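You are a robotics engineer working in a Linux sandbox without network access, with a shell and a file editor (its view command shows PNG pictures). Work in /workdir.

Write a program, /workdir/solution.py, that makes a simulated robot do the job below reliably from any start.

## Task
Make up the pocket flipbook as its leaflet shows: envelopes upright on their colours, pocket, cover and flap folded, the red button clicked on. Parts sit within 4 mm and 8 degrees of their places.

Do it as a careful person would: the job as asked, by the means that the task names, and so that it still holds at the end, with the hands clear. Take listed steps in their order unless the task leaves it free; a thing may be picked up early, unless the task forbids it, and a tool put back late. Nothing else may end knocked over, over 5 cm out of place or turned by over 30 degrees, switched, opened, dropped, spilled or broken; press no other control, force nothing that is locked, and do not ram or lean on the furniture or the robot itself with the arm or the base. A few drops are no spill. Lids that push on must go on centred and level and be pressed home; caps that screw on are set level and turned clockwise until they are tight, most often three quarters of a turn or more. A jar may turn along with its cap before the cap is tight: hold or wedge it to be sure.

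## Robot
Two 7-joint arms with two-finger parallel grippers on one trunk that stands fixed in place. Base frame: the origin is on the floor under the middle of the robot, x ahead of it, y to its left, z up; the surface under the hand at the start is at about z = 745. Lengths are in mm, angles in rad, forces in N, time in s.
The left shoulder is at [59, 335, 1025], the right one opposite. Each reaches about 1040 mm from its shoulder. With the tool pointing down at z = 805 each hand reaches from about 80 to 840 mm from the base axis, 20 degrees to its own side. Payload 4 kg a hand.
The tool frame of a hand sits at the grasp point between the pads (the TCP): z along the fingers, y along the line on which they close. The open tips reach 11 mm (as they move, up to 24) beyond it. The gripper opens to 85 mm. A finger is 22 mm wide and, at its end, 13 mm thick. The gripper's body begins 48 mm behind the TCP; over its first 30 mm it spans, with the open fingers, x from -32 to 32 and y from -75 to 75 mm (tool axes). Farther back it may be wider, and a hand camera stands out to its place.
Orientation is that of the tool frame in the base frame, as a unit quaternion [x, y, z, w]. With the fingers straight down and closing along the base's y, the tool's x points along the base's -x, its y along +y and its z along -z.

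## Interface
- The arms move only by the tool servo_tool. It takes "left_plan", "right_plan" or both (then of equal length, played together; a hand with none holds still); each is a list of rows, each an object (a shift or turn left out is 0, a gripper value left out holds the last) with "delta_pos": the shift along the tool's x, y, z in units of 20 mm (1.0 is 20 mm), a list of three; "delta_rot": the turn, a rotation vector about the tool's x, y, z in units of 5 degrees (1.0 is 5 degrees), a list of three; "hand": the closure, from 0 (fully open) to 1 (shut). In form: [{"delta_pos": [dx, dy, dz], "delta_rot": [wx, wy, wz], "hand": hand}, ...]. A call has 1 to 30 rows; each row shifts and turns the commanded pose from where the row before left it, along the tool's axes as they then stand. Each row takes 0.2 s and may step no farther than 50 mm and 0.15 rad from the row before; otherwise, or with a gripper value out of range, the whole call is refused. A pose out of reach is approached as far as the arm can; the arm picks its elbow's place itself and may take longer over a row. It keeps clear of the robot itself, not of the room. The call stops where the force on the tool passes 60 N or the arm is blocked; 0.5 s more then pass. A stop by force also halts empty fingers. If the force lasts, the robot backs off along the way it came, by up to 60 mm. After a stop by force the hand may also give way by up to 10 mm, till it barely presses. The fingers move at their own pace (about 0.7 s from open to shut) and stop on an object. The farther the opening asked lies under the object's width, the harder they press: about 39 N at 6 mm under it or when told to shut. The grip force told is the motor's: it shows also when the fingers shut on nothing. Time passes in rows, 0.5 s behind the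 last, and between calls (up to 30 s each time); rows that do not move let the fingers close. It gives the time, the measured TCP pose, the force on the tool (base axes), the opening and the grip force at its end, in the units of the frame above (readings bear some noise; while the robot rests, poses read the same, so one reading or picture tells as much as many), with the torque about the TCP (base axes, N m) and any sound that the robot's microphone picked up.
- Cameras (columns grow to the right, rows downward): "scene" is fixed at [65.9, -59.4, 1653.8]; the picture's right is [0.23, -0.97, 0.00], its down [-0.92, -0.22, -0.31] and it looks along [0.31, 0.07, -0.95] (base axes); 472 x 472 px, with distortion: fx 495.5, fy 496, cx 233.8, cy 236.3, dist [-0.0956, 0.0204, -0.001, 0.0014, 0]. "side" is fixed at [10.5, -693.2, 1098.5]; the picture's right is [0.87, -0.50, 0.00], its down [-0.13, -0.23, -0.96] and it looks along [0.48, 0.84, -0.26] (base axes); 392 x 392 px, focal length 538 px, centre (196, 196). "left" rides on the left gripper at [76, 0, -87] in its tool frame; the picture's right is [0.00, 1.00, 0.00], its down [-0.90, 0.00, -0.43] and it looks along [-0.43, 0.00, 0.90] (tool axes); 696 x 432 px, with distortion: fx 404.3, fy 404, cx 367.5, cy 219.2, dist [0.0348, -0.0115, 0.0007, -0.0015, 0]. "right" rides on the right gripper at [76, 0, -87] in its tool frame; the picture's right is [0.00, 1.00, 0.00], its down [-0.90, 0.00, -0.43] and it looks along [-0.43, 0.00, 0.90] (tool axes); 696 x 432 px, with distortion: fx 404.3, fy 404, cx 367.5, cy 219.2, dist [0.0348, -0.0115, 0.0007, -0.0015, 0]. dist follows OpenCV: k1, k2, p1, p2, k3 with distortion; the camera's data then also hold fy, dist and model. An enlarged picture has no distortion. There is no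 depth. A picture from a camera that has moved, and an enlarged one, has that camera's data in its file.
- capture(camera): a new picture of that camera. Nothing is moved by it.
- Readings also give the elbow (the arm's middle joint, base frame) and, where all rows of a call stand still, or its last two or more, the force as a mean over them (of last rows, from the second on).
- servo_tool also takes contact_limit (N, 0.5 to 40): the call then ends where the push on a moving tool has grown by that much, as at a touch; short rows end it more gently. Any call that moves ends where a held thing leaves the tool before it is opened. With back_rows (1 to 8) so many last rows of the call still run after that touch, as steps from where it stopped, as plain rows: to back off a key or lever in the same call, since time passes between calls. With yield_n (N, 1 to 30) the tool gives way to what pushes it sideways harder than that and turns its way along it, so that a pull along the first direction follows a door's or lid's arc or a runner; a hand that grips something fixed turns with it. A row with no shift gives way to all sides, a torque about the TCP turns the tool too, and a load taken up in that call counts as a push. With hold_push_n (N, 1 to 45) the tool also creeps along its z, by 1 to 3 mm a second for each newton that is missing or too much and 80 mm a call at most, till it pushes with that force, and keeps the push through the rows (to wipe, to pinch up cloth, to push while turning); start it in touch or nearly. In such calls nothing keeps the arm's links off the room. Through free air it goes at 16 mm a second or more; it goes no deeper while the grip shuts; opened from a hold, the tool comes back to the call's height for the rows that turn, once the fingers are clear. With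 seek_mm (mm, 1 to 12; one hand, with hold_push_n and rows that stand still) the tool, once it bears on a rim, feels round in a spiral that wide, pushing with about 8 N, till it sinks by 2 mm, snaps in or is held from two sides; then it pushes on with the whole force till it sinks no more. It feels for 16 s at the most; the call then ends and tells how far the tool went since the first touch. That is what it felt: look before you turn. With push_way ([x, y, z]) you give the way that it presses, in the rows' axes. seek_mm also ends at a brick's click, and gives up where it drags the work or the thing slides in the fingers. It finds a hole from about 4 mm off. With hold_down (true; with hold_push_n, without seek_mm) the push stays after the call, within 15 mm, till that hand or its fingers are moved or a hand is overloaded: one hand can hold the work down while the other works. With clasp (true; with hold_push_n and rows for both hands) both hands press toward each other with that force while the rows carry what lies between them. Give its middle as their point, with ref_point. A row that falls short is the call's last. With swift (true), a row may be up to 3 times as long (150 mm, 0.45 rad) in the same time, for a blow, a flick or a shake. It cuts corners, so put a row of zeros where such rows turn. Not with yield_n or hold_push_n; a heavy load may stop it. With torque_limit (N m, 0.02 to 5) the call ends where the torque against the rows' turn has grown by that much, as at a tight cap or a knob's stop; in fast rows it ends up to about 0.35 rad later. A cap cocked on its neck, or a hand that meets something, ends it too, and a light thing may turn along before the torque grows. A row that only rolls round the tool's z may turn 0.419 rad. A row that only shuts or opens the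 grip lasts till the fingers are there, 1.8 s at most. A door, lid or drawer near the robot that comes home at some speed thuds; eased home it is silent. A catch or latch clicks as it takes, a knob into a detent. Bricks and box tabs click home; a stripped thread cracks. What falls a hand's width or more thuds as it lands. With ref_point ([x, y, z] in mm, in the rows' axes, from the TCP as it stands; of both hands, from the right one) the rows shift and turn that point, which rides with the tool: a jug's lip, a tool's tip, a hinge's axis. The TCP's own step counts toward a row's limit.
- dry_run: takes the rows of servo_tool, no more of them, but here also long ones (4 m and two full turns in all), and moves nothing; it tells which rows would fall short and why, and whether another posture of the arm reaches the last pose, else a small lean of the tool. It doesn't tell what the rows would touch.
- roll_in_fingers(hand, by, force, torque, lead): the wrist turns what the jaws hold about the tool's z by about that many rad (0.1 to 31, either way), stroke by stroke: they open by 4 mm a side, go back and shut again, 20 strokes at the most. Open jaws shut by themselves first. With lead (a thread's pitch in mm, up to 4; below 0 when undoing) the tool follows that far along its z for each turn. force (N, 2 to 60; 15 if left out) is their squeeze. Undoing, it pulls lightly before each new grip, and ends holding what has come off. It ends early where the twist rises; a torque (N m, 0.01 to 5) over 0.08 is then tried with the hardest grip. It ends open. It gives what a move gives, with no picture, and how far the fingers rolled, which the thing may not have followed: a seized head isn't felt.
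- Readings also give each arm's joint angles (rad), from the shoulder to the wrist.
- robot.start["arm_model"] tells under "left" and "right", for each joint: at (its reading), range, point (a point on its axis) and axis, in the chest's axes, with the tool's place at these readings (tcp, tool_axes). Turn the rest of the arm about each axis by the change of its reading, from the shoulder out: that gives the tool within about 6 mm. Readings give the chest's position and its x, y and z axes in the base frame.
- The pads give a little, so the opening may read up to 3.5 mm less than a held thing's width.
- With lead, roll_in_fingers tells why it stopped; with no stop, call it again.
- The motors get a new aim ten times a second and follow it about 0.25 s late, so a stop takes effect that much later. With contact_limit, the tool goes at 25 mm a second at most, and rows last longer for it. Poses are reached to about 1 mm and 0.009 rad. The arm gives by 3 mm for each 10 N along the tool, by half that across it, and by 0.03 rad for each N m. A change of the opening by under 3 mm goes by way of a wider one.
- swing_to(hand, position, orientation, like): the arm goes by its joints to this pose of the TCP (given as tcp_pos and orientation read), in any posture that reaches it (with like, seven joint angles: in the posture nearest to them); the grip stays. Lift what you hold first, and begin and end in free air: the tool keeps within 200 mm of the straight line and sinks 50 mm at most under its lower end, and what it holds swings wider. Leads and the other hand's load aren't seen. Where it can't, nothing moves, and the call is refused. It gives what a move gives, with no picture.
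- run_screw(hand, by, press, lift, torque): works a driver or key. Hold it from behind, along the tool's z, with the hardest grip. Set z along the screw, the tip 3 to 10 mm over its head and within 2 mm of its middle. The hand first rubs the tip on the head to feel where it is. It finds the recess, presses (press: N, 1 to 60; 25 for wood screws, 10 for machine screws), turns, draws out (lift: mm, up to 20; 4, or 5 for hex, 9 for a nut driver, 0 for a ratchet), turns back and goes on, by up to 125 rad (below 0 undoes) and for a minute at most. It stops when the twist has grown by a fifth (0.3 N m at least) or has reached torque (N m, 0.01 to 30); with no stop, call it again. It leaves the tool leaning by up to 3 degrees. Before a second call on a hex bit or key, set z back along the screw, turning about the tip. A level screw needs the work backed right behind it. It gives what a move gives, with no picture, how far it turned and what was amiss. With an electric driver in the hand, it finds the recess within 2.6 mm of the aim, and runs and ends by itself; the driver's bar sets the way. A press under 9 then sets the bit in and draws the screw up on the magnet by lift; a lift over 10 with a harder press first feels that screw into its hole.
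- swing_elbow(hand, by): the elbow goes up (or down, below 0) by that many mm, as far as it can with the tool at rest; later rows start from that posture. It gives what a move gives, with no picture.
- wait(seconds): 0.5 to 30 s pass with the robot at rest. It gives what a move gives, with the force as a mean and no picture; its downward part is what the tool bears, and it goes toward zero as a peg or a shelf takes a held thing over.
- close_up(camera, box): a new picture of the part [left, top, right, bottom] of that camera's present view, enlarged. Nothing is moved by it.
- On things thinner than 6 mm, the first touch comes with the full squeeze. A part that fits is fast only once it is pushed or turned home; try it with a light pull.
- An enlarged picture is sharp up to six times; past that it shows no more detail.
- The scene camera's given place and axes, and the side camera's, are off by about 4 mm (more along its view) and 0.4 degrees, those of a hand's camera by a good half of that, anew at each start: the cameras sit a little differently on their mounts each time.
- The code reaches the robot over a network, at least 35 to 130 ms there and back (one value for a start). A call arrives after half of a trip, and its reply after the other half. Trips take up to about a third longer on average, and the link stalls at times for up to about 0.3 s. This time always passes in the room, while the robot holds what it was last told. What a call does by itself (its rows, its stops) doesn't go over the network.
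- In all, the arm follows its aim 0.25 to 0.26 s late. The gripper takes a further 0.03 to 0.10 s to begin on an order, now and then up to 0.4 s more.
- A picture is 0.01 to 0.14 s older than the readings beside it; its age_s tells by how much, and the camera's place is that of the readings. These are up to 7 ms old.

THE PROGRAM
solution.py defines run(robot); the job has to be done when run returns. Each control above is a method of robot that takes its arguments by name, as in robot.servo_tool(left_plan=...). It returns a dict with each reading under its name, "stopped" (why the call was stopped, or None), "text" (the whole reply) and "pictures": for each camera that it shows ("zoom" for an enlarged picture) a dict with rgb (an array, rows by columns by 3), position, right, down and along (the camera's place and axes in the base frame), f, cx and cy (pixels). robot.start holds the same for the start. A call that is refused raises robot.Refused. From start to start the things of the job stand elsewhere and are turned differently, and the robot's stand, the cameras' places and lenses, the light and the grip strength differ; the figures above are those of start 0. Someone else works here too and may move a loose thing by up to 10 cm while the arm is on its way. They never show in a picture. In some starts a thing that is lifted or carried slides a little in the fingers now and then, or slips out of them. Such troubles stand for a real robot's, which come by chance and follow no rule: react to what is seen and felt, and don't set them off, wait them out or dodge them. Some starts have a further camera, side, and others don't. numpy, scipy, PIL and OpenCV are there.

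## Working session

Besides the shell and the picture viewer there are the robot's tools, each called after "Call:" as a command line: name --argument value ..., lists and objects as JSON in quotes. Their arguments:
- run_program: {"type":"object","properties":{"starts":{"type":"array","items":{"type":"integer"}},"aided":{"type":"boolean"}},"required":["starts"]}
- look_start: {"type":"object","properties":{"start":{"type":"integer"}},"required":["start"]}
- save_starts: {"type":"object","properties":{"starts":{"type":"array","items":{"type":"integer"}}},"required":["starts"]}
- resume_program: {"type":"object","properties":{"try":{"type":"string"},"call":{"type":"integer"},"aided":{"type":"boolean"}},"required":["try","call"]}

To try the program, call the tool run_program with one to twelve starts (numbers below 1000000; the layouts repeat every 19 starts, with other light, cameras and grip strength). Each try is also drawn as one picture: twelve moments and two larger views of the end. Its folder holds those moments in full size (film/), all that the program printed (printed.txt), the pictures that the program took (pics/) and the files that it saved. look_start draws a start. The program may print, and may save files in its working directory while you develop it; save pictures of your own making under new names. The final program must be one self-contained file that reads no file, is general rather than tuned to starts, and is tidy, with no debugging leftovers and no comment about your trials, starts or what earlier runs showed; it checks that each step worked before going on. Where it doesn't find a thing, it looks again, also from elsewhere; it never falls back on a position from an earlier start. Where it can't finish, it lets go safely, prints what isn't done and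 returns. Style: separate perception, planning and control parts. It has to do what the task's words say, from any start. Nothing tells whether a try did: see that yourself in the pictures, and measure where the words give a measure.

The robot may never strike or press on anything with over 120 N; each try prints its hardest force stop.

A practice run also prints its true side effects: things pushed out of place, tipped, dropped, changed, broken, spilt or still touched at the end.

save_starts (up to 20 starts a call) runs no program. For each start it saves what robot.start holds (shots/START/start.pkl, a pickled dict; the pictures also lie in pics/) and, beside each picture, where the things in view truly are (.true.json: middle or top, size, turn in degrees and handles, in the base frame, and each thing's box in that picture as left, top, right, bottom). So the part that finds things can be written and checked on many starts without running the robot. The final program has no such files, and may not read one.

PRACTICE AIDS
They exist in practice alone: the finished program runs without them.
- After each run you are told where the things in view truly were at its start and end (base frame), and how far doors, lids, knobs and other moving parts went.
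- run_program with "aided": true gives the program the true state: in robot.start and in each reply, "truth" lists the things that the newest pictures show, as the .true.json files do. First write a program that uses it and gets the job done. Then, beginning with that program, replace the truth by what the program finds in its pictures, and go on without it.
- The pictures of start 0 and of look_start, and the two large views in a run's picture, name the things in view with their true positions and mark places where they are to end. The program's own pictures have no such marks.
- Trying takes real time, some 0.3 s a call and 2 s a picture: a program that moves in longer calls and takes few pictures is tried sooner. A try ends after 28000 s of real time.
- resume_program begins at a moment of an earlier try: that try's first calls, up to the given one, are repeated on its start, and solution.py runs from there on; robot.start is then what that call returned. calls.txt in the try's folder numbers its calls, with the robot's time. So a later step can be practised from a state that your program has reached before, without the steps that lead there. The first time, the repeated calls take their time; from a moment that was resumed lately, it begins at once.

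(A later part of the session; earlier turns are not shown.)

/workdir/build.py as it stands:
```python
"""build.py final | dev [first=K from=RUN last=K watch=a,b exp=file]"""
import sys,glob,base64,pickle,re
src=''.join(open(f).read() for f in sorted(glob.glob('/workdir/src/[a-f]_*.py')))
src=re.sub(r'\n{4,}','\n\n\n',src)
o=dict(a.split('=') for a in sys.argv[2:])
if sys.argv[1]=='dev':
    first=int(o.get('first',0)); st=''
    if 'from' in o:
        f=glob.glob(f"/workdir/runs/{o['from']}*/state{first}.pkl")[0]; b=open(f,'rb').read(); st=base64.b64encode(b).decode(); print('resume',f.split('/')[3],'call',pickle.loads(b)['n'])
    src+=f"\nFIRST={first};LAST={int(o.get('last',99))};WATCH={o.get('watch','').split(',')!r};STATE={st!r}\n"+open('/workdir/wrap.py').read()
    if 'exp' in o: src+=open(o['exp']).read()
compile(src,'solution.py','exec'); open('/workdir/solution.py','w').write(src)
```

```bash
cd /workdir && cat src/e_ctl.py wrap.py lg.sh cv.sh; cat src/c_kin.py
```

```text
# ======================================================================== control

def closure(width):
    return float(np.clip(1 - width / FULL_OPEN, 0, 1))


class Arm:
    """One arm: keeps the pose that was commanded and turns waypoints into rows."""

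    def __init__(self, robot, name, readings):
        self.robot, self.name, self.readings = robot, name, readings
        self.model = Kinematics(robot.start["arm_model"][name], np.array(readings["chest position"]))
        self.clicked = False
        self.sync()

    @property
    def pos(self):
        return np.array(self.readings[self.name + "_tcp_pos"], float)

    @property
    def rot(self):
        return Rotation.from_quat(self.readings[self.name + "_orientation"]).as_matrix()

    @property
    def force(self):
        return np.array(self.readings[self.name + "_ft_force"], float)

    @property
    def torque(self):
        return np.array(self.readings[self.name + "_moment"], float)

    @property
    def width(self):
        return float(self.readings[self.name + "_gripper_width"])

    @property
    def squeeze(self):
        return float(self.readings[self.name + "_finger_force"])

    @property
    def joints(self):
        return np.array(self.readings[self.name + "_joint angles"], float)

    @property
    def tip(self):
        """Where the shut fingers are lowest."""
        return self.pos + lowest_tip(self.aim_rot)

    def holds(self, width):
        return -1.3 < self.width - width < 3 and self.squeeze > 2.5

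    def sync(self):
        self.aim, self.aim_rot = self.pos, self.rot

    def trim(self):
        """With the hand unloaded, take out part of the drift that pressing leaves between command and pose."""
        self.aim = (self.aim + self.pos) / 2

    def rows(self, way, step, turn_step):
        pos, rot, rows = self.aim, self.aim_rot, []
        for goal, goal_rot in way:
            spin = Rotation.from_matrix(rot.T @ goal_rot).as_rotvec()
            count = max(1, int(np.ceil(max(np.linalg.norm(goal - pos) / step, np.linalg.norm(spin) / turn_step))))
            for _ in range(count):
                rows.append({"delta_pos": (rot.T @ (goal - pos) / count / 20).tolist(),
                             "delta_rot": (np.degrees(spin / count) / 5).tolist()})
                rot = rot @ Rotation.from_rotvec(spin / count).as_matrix()
            pos = goal
        return rows

    def play(self, rows, **limits):
        """Run rows; True if they were stopped before their end."""
        for first in range(0, len(rows), 30):
            reply = self.robot.servo_tool(**{self.name + "_plan": rows[first:first + 30]}, **limits)
            self.readings.update(reply)
            self.clicked |= any(sound in reply["text"].partition("heard:")[2] for sound in ("snap", "click"))
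            if reply["stopped"] or self.name + " hand out of reach" in reply["text"]:
                self.sync()
                return True
        return False

    def follow(self, way, step=40.0, turn_step=0.12, width=None, rest=0, **limits):
        rows = self.rows(way, step, turn_step) + [{} for _ in range(rest)]
        if width is not None:
            rows[0]["hand"] = closure(width)
        self.aim, self.aim_rot = way[-1]
        return self.play(rows, **limits)

    def go(self, pose, **options):
        return self.follow([pose], **options)

    def shift(self, by, **options):
        return self.go((self.aim + by, self.aim_rot), **options)

    def settle(self, pose, within=0.6, **options):
        """Go to a pose in free air, and take out the error with which it was reached."""
        self.go(pose, **options)
        for _ in range(3):
            error = pose[0] - self.pos
            if np.linalg.norm(error) < within:
                break
            self.shift(0.7 * error)

    def touch(self, by, limit, step=2.0):
        """Move in a line until something is felt; True if it was."""
        start, rot, line = self.aim, self.aim_rot, unit(by)
        felt = self.shift(by, step=step, contact_limit=limit)
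        if felt:
            self.aim, self.aim_rot = start + line * ((self.pos - start) @ line), rot
        return felt

    def press(self, force, way=-UP, along=(), turned=0.0, step=3.0, lead=3, stay=False):
        """Push with a force while moving through the shifts `along`; with `stay` the push lasts after the call."""
        start, rot = self.aim, self.aim_rot
        end, end_rot = start + (along[-1] if len(along) else 0), turn(UP, turned) @ rot
        rows = [{} for _ in range(lead)] + self.rows([(start + by, end_rot) for by in along], step, 0.035)
        self.play(rows, hold_push_n=force, push_way=(rot.T @ way).tolist(), **({"hold_down": True} if stay else {}))
        give = 0.15 + 0.15 * (rot[:, 2] @ way) ** 2
        self.aim, self.aim_rot = end + way * ((self.pos - end) @ way - give * (self.force @ way)), end_rot

    def hold(self, force, depth=16.0):
        """Feel for the work below, and keep bearing down on it."""
        self.touch(-depth * UP, 3)
        self.press(force, stay=True)

    def rock(self, side, degrees, **options):
        """Turn the hand about the tip of the finger on one side, so that the other finger rises."""
        pivot = self.aim + self.aim_rot @ [0, side * (self.width / 2 + PAD), tip_reach(self.width)]
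        spin = turn(self.aim_rot[:, 0], side * degrees)
        self.go((pivot + spin @ (self.aim - pivot), spin @ self.aim_rot), **options)

    def level(self):
        """Bear on the ground with open fingers, and rock the hand about the one that carries till both do."""
        self.press(4, self.aim_rot[:, 2], lead=5)
        torque = self.torque @ self.rot[:, 0]
        if abs(torque) > 0.1:
            self.rock(-np.sign(torque), -3, turn_step=0.004, torque_limit=0.7 * abs(torque))
            self.press(4, self.aim_rot[:, 2], lead=4)

    def grip(self, width):
        self.play([{"hand": closure(width)}, {}])

    def swing(self, pose, joints):
        """Go to a pose by the joints; True if it was reached."""
        self.readings.update(self.robot.swing_to(
            hand=self.name, position=pose[0].tolist(), orientation=Rotation.from_matrix(pose[1]).as_quat().tolist(),
            like=joints.tolist()))
        reached = np.linalg.norm(self.pos - pose[0]) < 10
        self.aim, self.aim_rot = pose if reached else (self.pos, self.rot)
        return reached


class Body:
    """Both arms, moved through the air clear of each other and of the room."""

    def __init__(self, robot, room):
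        readings = dict(robot.start)
        self.robot = robot
        self.arms = {hand: Arm(robot, hand, readings) for hand in HANDS}
        self.planner = Planner({hand: arm.model for hand, arm in self.arms.items()}, room)

    def beside(self, arm):
        """The space that the other arm takes up."""
        other = self.arms["right" if arm.name == "left" else "left"]
        return cKDTree(other.model.body(other.joints, other.width))

    def rise(self, arm, height=50.0):
        """Draw the fingers back along their line till they are this high."""
        missing = TABLE + height - skin((arm.pos, arm.rot), arm.width)[:, 2].min()
        if missing > 3:
            arm.go(backed((arm.pos, arm.aim_rot), missing / max(0.5, -arm.aim_rot[2, 2])), step=15)

    def travel(self, arm, poses, width=None):
        """Go to the first of the poses, in a posture that suits them all."""
        self.rise(arm)
        if width is not None and abs(width - arm.width) > 1.5:
            arm.grip(width)
        for _ in range(3):
            joints = arm.joints
            for way in self.planner.routes(arm.name, joints, arm.width, poses, self.beside(arm)):
                try:
                    if all(arm.swing(pose, posture) for pose, posture in way):
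                        return
                except self.robot.Refused:
                    pass
                if np.abs(arm.joints - joints).max() > 0.02:
                    break
            else:
                break
        raise Failed(f"the {arm.name} arm found no free way")

    def approach(self, arm, pose, width, then=(), above=8.0):
        """Travel to a pose, and come down along the fingers to just above it."""
        self.travel(arm, [backed(raised(pose, above), 70), pose, *then], width)
        arm.go(raised(pose, above), step=20)

    def park(self, arm):
        pose = parked(arm.model)
        if np.linalg.norm(arm.pos - pose[0]) > 20:
            self.travel(arm, [pose])

    def make_way(self, hand, free=HANDS):
        """The arm of this hand, with the other one parked if it is free."""
        for other in set(free) - {hand}:
            self.park(self.arms[other])
        return self.arms[hand]


# ---- development wrapper
import pickle, time, base64, traceback
from PIL import Image
np.set_printoptions(precision=1, suppress=True, linewidth=170)
class Tap:
    def __init__(s, robot, n): s.r = robot; s.start = robot.start; s.Refused = robot.Refused; s.n = n; s.truth = []
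    def __getattr__(s, name):
        f = getattr(s.r, name)
        def call(**kw):
            s.n += 1
            try: o = f(**kw)
            except s.Refused as e: s.n -= 1; print('  refused', name, str(e)[:60]); raise
            s.truth = o.get('truth', s.truth)
            if name in ('servo_tool', 'swing_to'):
                t = [e for e in o['text'].split('chest axes')[-1].split('\n')[1:] if 'changed by as much' not in e and e.strip()]
                if t or (o['stopped'] and 'changed by as much' not in o['stopped']): print('  >>', s.n, name, (o['stopped'] or '')[:150], [e[:150] for e in t])
            return o
        return call
J = None
import builtins
LOG = None
def print(*a, **k):
    global LOG
    LOG = LOG or open('log.txt', 'w'); builtins.print(*a, file=LOG, flush=True)
    if str(a[0]).startswith(('FAILED', 'ALL DONE')): builtins.print(*a)
def caller(k=2):
    import sys
    f = sys._getframe(k); names = []
    while f and len(names) < 2:
        if f.f_code.co_name not in ('call', 'go', 'shift', 'follow', '<lambda>', 'w'): names.append(f.f_code.co_name)
        f = f.f_back
    return '<'.join(names)
_wrap = Eyes.wrap
def wrap_save(self, camera, picture):
    v = _wrap(self, camera, picture); name = f'v{self.robot.n:03d}_{camera}'
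    Image.fromarray(picture['rgb']).save(name + '.png')
    d = {k: x for k, x in picture.items() if k != 'rgb'}
    d.update(truth=self.robot.truth, mount=v.mount, corr=self.corrections[camera].copy(), book=J.book and (*J.book.origin[:2], J.book.yaw),
             hands=[((a.pos, a.rot), a.width) for a in self.arms.values()] if camera in self.arms else [])
    pickle.dump(d, open(name + '.pkl', 'wb')); return v
Eyes.wrap = wrap_save
CAMS = {}
def info(tag, c=(-10, -5, 25), r=100):
    T = []
    for cam in ('side', 'scene'):
        if cam not in CAMS: continue
        v = CAMS[cam]; p = J.book.at(c); px = v.project(p); h = r * v.scale(p)
        b = np.clip([px - h, px + h], 0, v.size).astype(int)
        if np.any(b[1] - b[0] < 20): continue
        o = J.body.robot.close_up(camera=cam, box=b.ravel().tolist()); T += o.get('truth', [])
        Image.fromarray(o['pictures']['zoom']['rgb']).save(f'i{J.body.robot.n:03d}_{tag}_{cam}.png')
    global INFO; INFO = T
    d = {t['name'].split()[-1]: t['now'] for t in T if 'now' in t}
    bk = [(J.book.local(t['centre']) - [0, 0, 10], round(t['yaw'] - J.book.yaw, 1), t['tilt']) for t in T if t['name'] == 'scored flipbook']
    print('   #', tag, ' '.join(f'{k[0]}{d[k]:.0f}' for k in ('gusset', 'pocket', 'spine', 'cover', 'wing', 'flap') if k in d), *(bk[0] if bk else ()), flush=True)
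def log(cls, name, show):
    f = getattr(cls, name)
    def w(self, *a, **k):
        r = f(self, *a, **k); show(self, r, a, k); return r
    setattr(cls, name, w)
def at(a): return J.book.local(tips_at([0, 0, 0], a.rot, a.width)[0] * -1 + a.pos if a.width > 3 else a.tip)
def arm_line(tag):
    def show(a, r, args, k):
        print(f' {a.robot.n} {caller(3)} {a.name[0]} {tag}', '' if r is None else r, at(a), 'F', np.round(a.force @ J.book.rot), f'w{a.width:.1f}/{a.squeeze:.0f}')
        if caller(3).split('<')[0] in WATCH or caller(3).split('<')[-1] in WATCH: info(tag)
    return show
log(Arm, 'level', lambda a, r, args, k: print('   level', np.round(a.torque @ a.rot, 2).tolist(), np.degrees(a.rot[2, :2]), at(a)))
for n in ('touch', 'press', 'grip'): log(Arm, n, lambda a, r, args, k, n=n: J.book and arm_line(n)(a, r, args, k))
log(Arm, 'follow', lambda a, r, args, k: len(args[0]) > 1 and arm_line('follow')(a, r, args, k))
def fm(F): return F and f'({F.origin[0]:.1f},{F.origin[1]:.1f},{F.yaw:.1f},h{F.height:.0f}' + (f',t{np.degrees(np.arccos(min(1, F.normal[2]))):.0f})' if F.normal[2] < 1 else ')')
def err(F, key):
    t = [t for t in J.body.robot.truth if key(t['name'])]
    if not t or not F: return ''
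    t = min(t, key=lambda t: np.linalg.norm(t['centre'] - F.origin)); return f"err {F.local(t['centre'])[:2]} {wrap(t['yaw'] - F.yaw):.1f} z{t['centre'][2] - 746.5:.0f} t{t['tilt']}"
log(Finder, 'see', lambda s, r, a, k: print(f' {s.body.robot.n} see', a[0], r, fm(s.things[a[0]]), err(s.things[a[0]], lambda n: ('button' if a[0] == 'button' else 'hook') in n)))
log(Finder, 'still_there', lambda s, r, a, k: r or print(f' {s.body.robot.n} NOT still there', a[0]))
log(Job, 'take', lambda s, r, a, k: r or print(f' {s.body.robot.n} TAKE FAILED', a[0], len(s.planner.balked), at(a[1]), a[1].force))
log(Job, 'envelope_offset', lambda s, r, a, k: print(f' offset {r:.1f}'))
for n in ('shows_pocket_folded', 'shows_book_shut'):
    globals()[n] = (lambda f, n: lambda *a: (r := f(*a), print('  ', n, r))[0])(globals()[n], n)
log(Finder, 'see_book', lambda s, r, a, k: print(f' {s.body.robot.n} book', r, fm(s.book), f'{s.cover_angle:.1f}', err(s.book, lambda n: n == 'scored flipbook')))
log(Finder, 'survey', lambda s, r, a, k: print(' corr', *s.eyes.corrections.values(), 'book', fm(s.book), 'leaflet', fm(s.room.leaflet)))
log(Planner, 'book_place', lambda s, r, a, k: print(' book_place', a[0].local(r[0].origin)[:2], round(wrap(r[0].yaw - a[0].yaw)), r[1], f'{s.book_cost(*r):.1f}'))
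log(Planner, 'button_place', lambda s, r, a, k: print(' button_place', a[2].local(a[0].origin)[:2], r and a[2].local(r.origin)[:2]))
for n in ('find_pin', 'find_snowflake', 'measure_button'):
    def mk(f, n):
        def w(*a, **k):
            r = f(*a, **k)
            if n == 'find_pin' or k.get('held'): print('  ', n, r is not None and J.book.local(getattr(r, 'origin', r)), [(t['name'][-6:], J.book.local(t['centre'])) for t in J.body.robot.truth if t['name'] in ('scored flipbook', 'closure button')])
            elif n == 'find_snowflake' and 3 < a[3] < 50: print('   snowflake', r is not None and (r - a[2]) @ J.book.rot)
            return r
        return w
    globals()[n] = mk(globals()[n], n)
def state():
    f = J.finder; fr = lambda F: F and (*map(float, F.origin[:2]), F.yaw, F.height); bl = lambda B: [(fr(b[0]), *b[1:]) for b in B]
    return dict(lifted=f.lifted, book=fr(f.book), angle=f.cover_angle, things={k: fr(v) for k, v in f.things.items()}, corr=f.eyes.corrections, leaflet=fr(J.room.leaflet),
                rests=bl(J.room.rests), kit=bl(J.room.kit), table=J.room.table, az=J.flap_azimuth, goal=fr(J.goal), aims={h: (a.aim, a.aim_rot) for h, a in J.body.arms.items()},
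                start={k: v for k, v in J.body.robot.start.items() if k in ('arm_model', 'chest position')}, rd={k: v for k, v in J.left.readings.items() if k.startswith(('left_', 'right_'))},
                cams=PICS, n=J.body.robot.n)
def run(robot):
    global J, PICS
    S = pickle.loads(base64.b64decode(STATE)) if STATE else None
    if S:
        for k, v in {**S['start'], **S['rd']}.items(): robot.start.setdefault(k, v)
    tap = Tap(robot, S['n'] if S else 0); J = Job(tap)
    PICS = S['cams'] if S else {c: {**p, 'rgb': p['rgb'].shape} for c, p in robot.start['pictures'].items() if c in ('side', 'scene')}
    for c, p in PICS.items(): CAMS[c] = View({**p, 'rgb': np.zeros(p['rgb'])}, np.eye(3), np.zeros(5))
    if S:
        fr = lambda t: t and Frame(*t); f = J.finder; bl = lambda B: [(fr(b[0]), *b[1:]) for b in B]
        f.book, f.cover_angle, f.things = fr(S['book']), S['angle'], {k: fr(v) for k, v in S['things'].items()}; f.eyes.corrections.update({k: v[:5] for k, v in S['corr'].items()})
        J.room.leaflet, J.room.rests, J.room.kit, J.room.table, J.flap_azimuth = fr(S['leaflet']), bl(S['rests']), bl(S['kit']), S['table'], S['az']
        J.goal = fr(S['goal']); f.lifted = S.get('lifted', set(COLOURS[:max(0, FIRST - 2)]))
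        for h, a in J.body.arms.items(): a.aim, a.aim_rot = S['aims'][h]
    log(Arm, 'settle', lambda a, r, args, k: caller(3).startswith('feel_for_pin') and k.get('within') and (info('probe', (19, 0, 20), 40), print('   true button-pin', [J.book.local(t['centre'])[:2] - J.book.local(b['centre'])[:2] - [19, 0] for t in INFO if 'button' in t['name'] for b in INFO if b['name'] == 'scored flipbook'][:1])))
    if 'experiment' in globals(): return experiment(J)
    for k, (name, step) in enumerate(J.steps()):
        if k < FIRST: continue
        if k > LAST: break
        pickle.dump(state(), open(f'state{k}.pkl', 'wb')); print(f'== {k} {name} @call {tap.n} t={J.left.readings["t"]:.0f}', flush=True)
        try: step()
        except (Failed, robot.Refused) as e:
            print('FAILED', name, e); J.book and info('failed')
            with suppress(Failed, robot.Refused): J.let_go()
            return
        if k >= 6: info(f'done{k}')
    print('ALL DONE', tap.n, J.left.readings['t'])
# lg.sh RUN [from-step [to-step]]
f=$(ls -d /workdir/runs/$1*/log.txt | head -1)
awk -v a=${2:-0} -v b=${3:-99} '/^== /{k=$2} k>=a&&k<=b' $f | grep -v "travel<" | sed 's/<[a-z_]*//; s/  */ /g; s/\[ /[/g; s/\. / /g; s/\.\]/]/g; s/-0 /0 /g' | cut -c1-${4:-170}
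# compact fold summary: cv.sh RUN
for d in /workdir/runs/$1*; do n=$(basename $d); echo "${n#*start}:" $(sh /workdir/lg.sh $n ${2:-6} ${3:-7} | awk -v k=${4:-gp} '/^ #/{ if(p) printf "%s ", (st=="6" ? $3 $4 : st=="7" ? $5 $6 "(" $3 ")" : $7 $8); p=0; if ($2 ~ /done|failed/) printf "| %s %s %s %s %s %s ", $3,$4,$5,$6,$7,$8; next} /^==/{st=$2} /square_gusset r press|sweep_pocket r follow|hold r press|fold_cover l follow|land . follow|seat . press|raise_flap r follow/{p=1; s=$0; sub(/ F .*/,"",s); sub(/.*\[/,"",s); sub(/\]/,"",s); split(s,a," "); printf "%s@%s,%s=", substr($2,1,2), (st=="6"?a[2]:a[1]), a[3]}'); done


# ======================================================================== planning

def tool(roll=0.0, lean=0.0, toward=0.0):
    """Tool axes. Roll 0 closes along u with the camera toward -v; the wrist leans toward an azimuth."""
    return turn(heading(toward + 90), lean) @ turn(UP, 90 + roll) @ np.diag([-1.0, 1.0, -1.0])


def tip_reach(width):
    """How far the fingertips stand out beyond the TCP at this opening."""
    return float(np.interp(width, [0, 20, 43, 60, 73, 85], [24, 24, 22.1, 19, 15.3, 10.8]))


def tips_at(point, axes, width=0.0):
    """The pose that has the middle between the fingertips at a point."""
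    return np.asarray(point, float) - axes[:, 2] * tip_reach(width), axes


def lowest_tip(axes):
    """From the TCP to the lowest spot of the shut fingertips."""
    corners = np.array([[x, y, tip_reach(0)] for x in (-8, 8) for y in (-PAD, PAD)]) @ axes.T
    return corners[corners[:, 2] < corners[:, 2].min() + 0.3].mean(0)


def pressing(point, axes):
    """The pose in which the shut fingers bear on a point from above."""
    return np.asarray(point, float) - lowest_tip(axes), axes


def raised(pose, by):
    return pose[0] + by * UP, pose[1]


def backed(pose, by):
    """A pose drawn back along the fingers."""
    return pose[0] - by * pose[1][:, 2], pose[1]




class Kinematics:
    """One arm's joints: exact forward model, and postures from its ideal shoulder-elbow-wrist form."""

    def __init__(self, model, chest):
        self.at = np.array(model["at"])
        self.range = np.array(model["range"])
        self.points = np.array(model["point"]) + chest
        self.axes = np.array(model["axis"])
        self.axes /= np.linalg.norm(self.axes, axis=1)[:, None]
        self.tcp = np.array(model["tcp"]) + chest
        self.rot = Rotation.from_matrix(np.array(model["tool_axes"]).T).as_matrix()
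        tcp, self.rot_zero, points, axes = self.forward(np.zeros(7))
        self.signs = np.sign([axes[i][1 if i % 2 else 2] for i in range(7)])
        self.shoulder = np.array([points[0][0], points[0][1], points[1][2]])
        self.upper, self.fore, self.hand = np.diff([points[1][2], points[3][2], points[5][2], tcp[2]])
        self.outward = np.sign(self.shoulder[1])

    def forward(self, joints):
        rot, shift, points, axes = np.eye(3), np.zeros(3), [], []
        turns = Rotation.from_rotvec(self.axes * (joints - self.at)[:, None]).as_matrix()
        for axis, point, step in zip(self.axes, self.points, turns):
            points.append(rot @ point + shift)
            axes.append(rot @ axis)
            shift = shift + rot @ (point - step @ point)
            rot = rot @ step
        return rot @ self.tcp + shift, rot @ self.rot, np.array(points), np.array(axes)

    def posture(self, pos, rot, swivel):
        """Joint angles with the elbow swung outward from the top by `swivel` degrees, or None."""
        wrist = pos - self.hand * rot[:, 2]
        span = np.linalg.norm(wrist - self.shoulder)
        bend = (span ** 2 - self.upper ** 2 - self.fore ** 2) / (2 * self.upper * self.fore)
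        if abs(bend) >= 1:
            return None
        line = (wrist - self.shoulder) / span
        top = UP - line * line[2]
        top /= np.linalg.norm(top)
        angle = np.radians(swivel)
        out = np.cos(angle) * top + np.sin(angle) * self.outward * cross(top, line)
        along = (span ** 2 + self.upper ** 2 - self.fore ** 2) / (2 * span)
        elbow = self.shoulder + along * line + np.sqrt(self.upper ** 2 - along ** 2) * out
        upper, fore = (elbow - self.shoulder) / self.upper, (wrist - elbow) / self.fore
        hinge = cross(upper, fore)
        hinge /= np.linalg.norm(hinge)
        first = zyz(np.column_stack([cross(hinge, upper), hinge, upper]))
        last = zyz(np.array([cross(hinge, fore), hinge, fore]) @ rot @ self.rot_zero.T)
        return np.array([*first, np.arccos(bend), *last]) * self.signs

    def refined(self, joints, pose):
        """The posture near `joints` that reaches the pose with the exact model."""
        for _ in range(3):
            tcp, rot, points, axes = self.forward(joints)
            rates = np.vstack([np.cross(axes, tcp - points).T, self.hand * axes.T])
            error = np.r_[pose[0] - tcp, self.hand * Rotation.from_matrix(pose[1] @ rot.T).as_rotvec()]
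            joints = joints + np.linalg.lstsq(rates, error, rcond=0.01)[0]
        return joints

    def reaching(self, pose, swivel):
        """The exact posture for a pose and a swivel, or None."""
        joints = self.posture(*pose, swivel)
        return None if joints is None else self.refined(joints, pose)

    def ease(self, joints):
        """The least distance (rad) of a posture from a joint's stop or from a singular joint."""
        if joints is None:
            return -1.0
        room = np.minimum(joints - self.range[:, 0], self.range[:, 1] - joints)
        room[3] = min(3 * (self.range[3, 1] - joints[3]), joints[3] - 0.2)
        return float(min(room.min(), abs(joints[1]) - 0.05, abs(joints[5]) - 0.1))

    def ease_along(self, poses, swivel):
        """The least ease of poses that follow each other, below 0 if a joint would have to pass its stop."""
        postures = [self.posture(*pose, swivel) for pose in poses]
        ease = min(map(self.ease, postures))
        return -0.5 if ease > -0.5 and np.ptp(postures, axis=0).max() > np.pi else ease

    def best_swivel(self, poses, swivels=range(-20, 81, 10)):
        """The elbow's swivel that suits all these poses best, and their least ease with it."""
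        eases = {swivel: self.ease_along(poses, swivel) for swivel in swivels}
        best = max(eases, key=lambda swivel: min(eases[swivel], 0.6) - 0.002 * abs(swivel - 30))
        return best, eases[best]

    def strain(self, poses):
        """A cost, in the units of mm of clearance, that grows as the poses come near the arm's limits."""
        return 100 * max(0.0, 0.3 - self.best_swivel(poses, (-20, 10, 40, 70))[1])

    def forearm(self, joints):
        """Points on the skin of the forearm."""
        _, _, points, axes = self.forward(joints)
        ring = 55 * CIRCLE[::4, :2] @ np.array([axes[3], cross(axes[3], axes[4])])
        return (np.linspace(points[3], points[5], 10)[:, None] + ring).reshape(-1, 3)

    def body(self, joints, width):
        return np.vstack([skin(self.forward(joints)[:2], width), self.forearm(joints)])


def zyz(m):
    return np.arctan2(m[1, 2], m[0, 2]), np.arccos(np.clip(m[2, 2], -1, 1)), np.arctan2(m[2, 1], -m[2, 0])
```

```bash
cd /workdir && python build.py dev watch=fold_cover,land,seat,square_gusset,sweep_pocket
```

```text
(no output)
```

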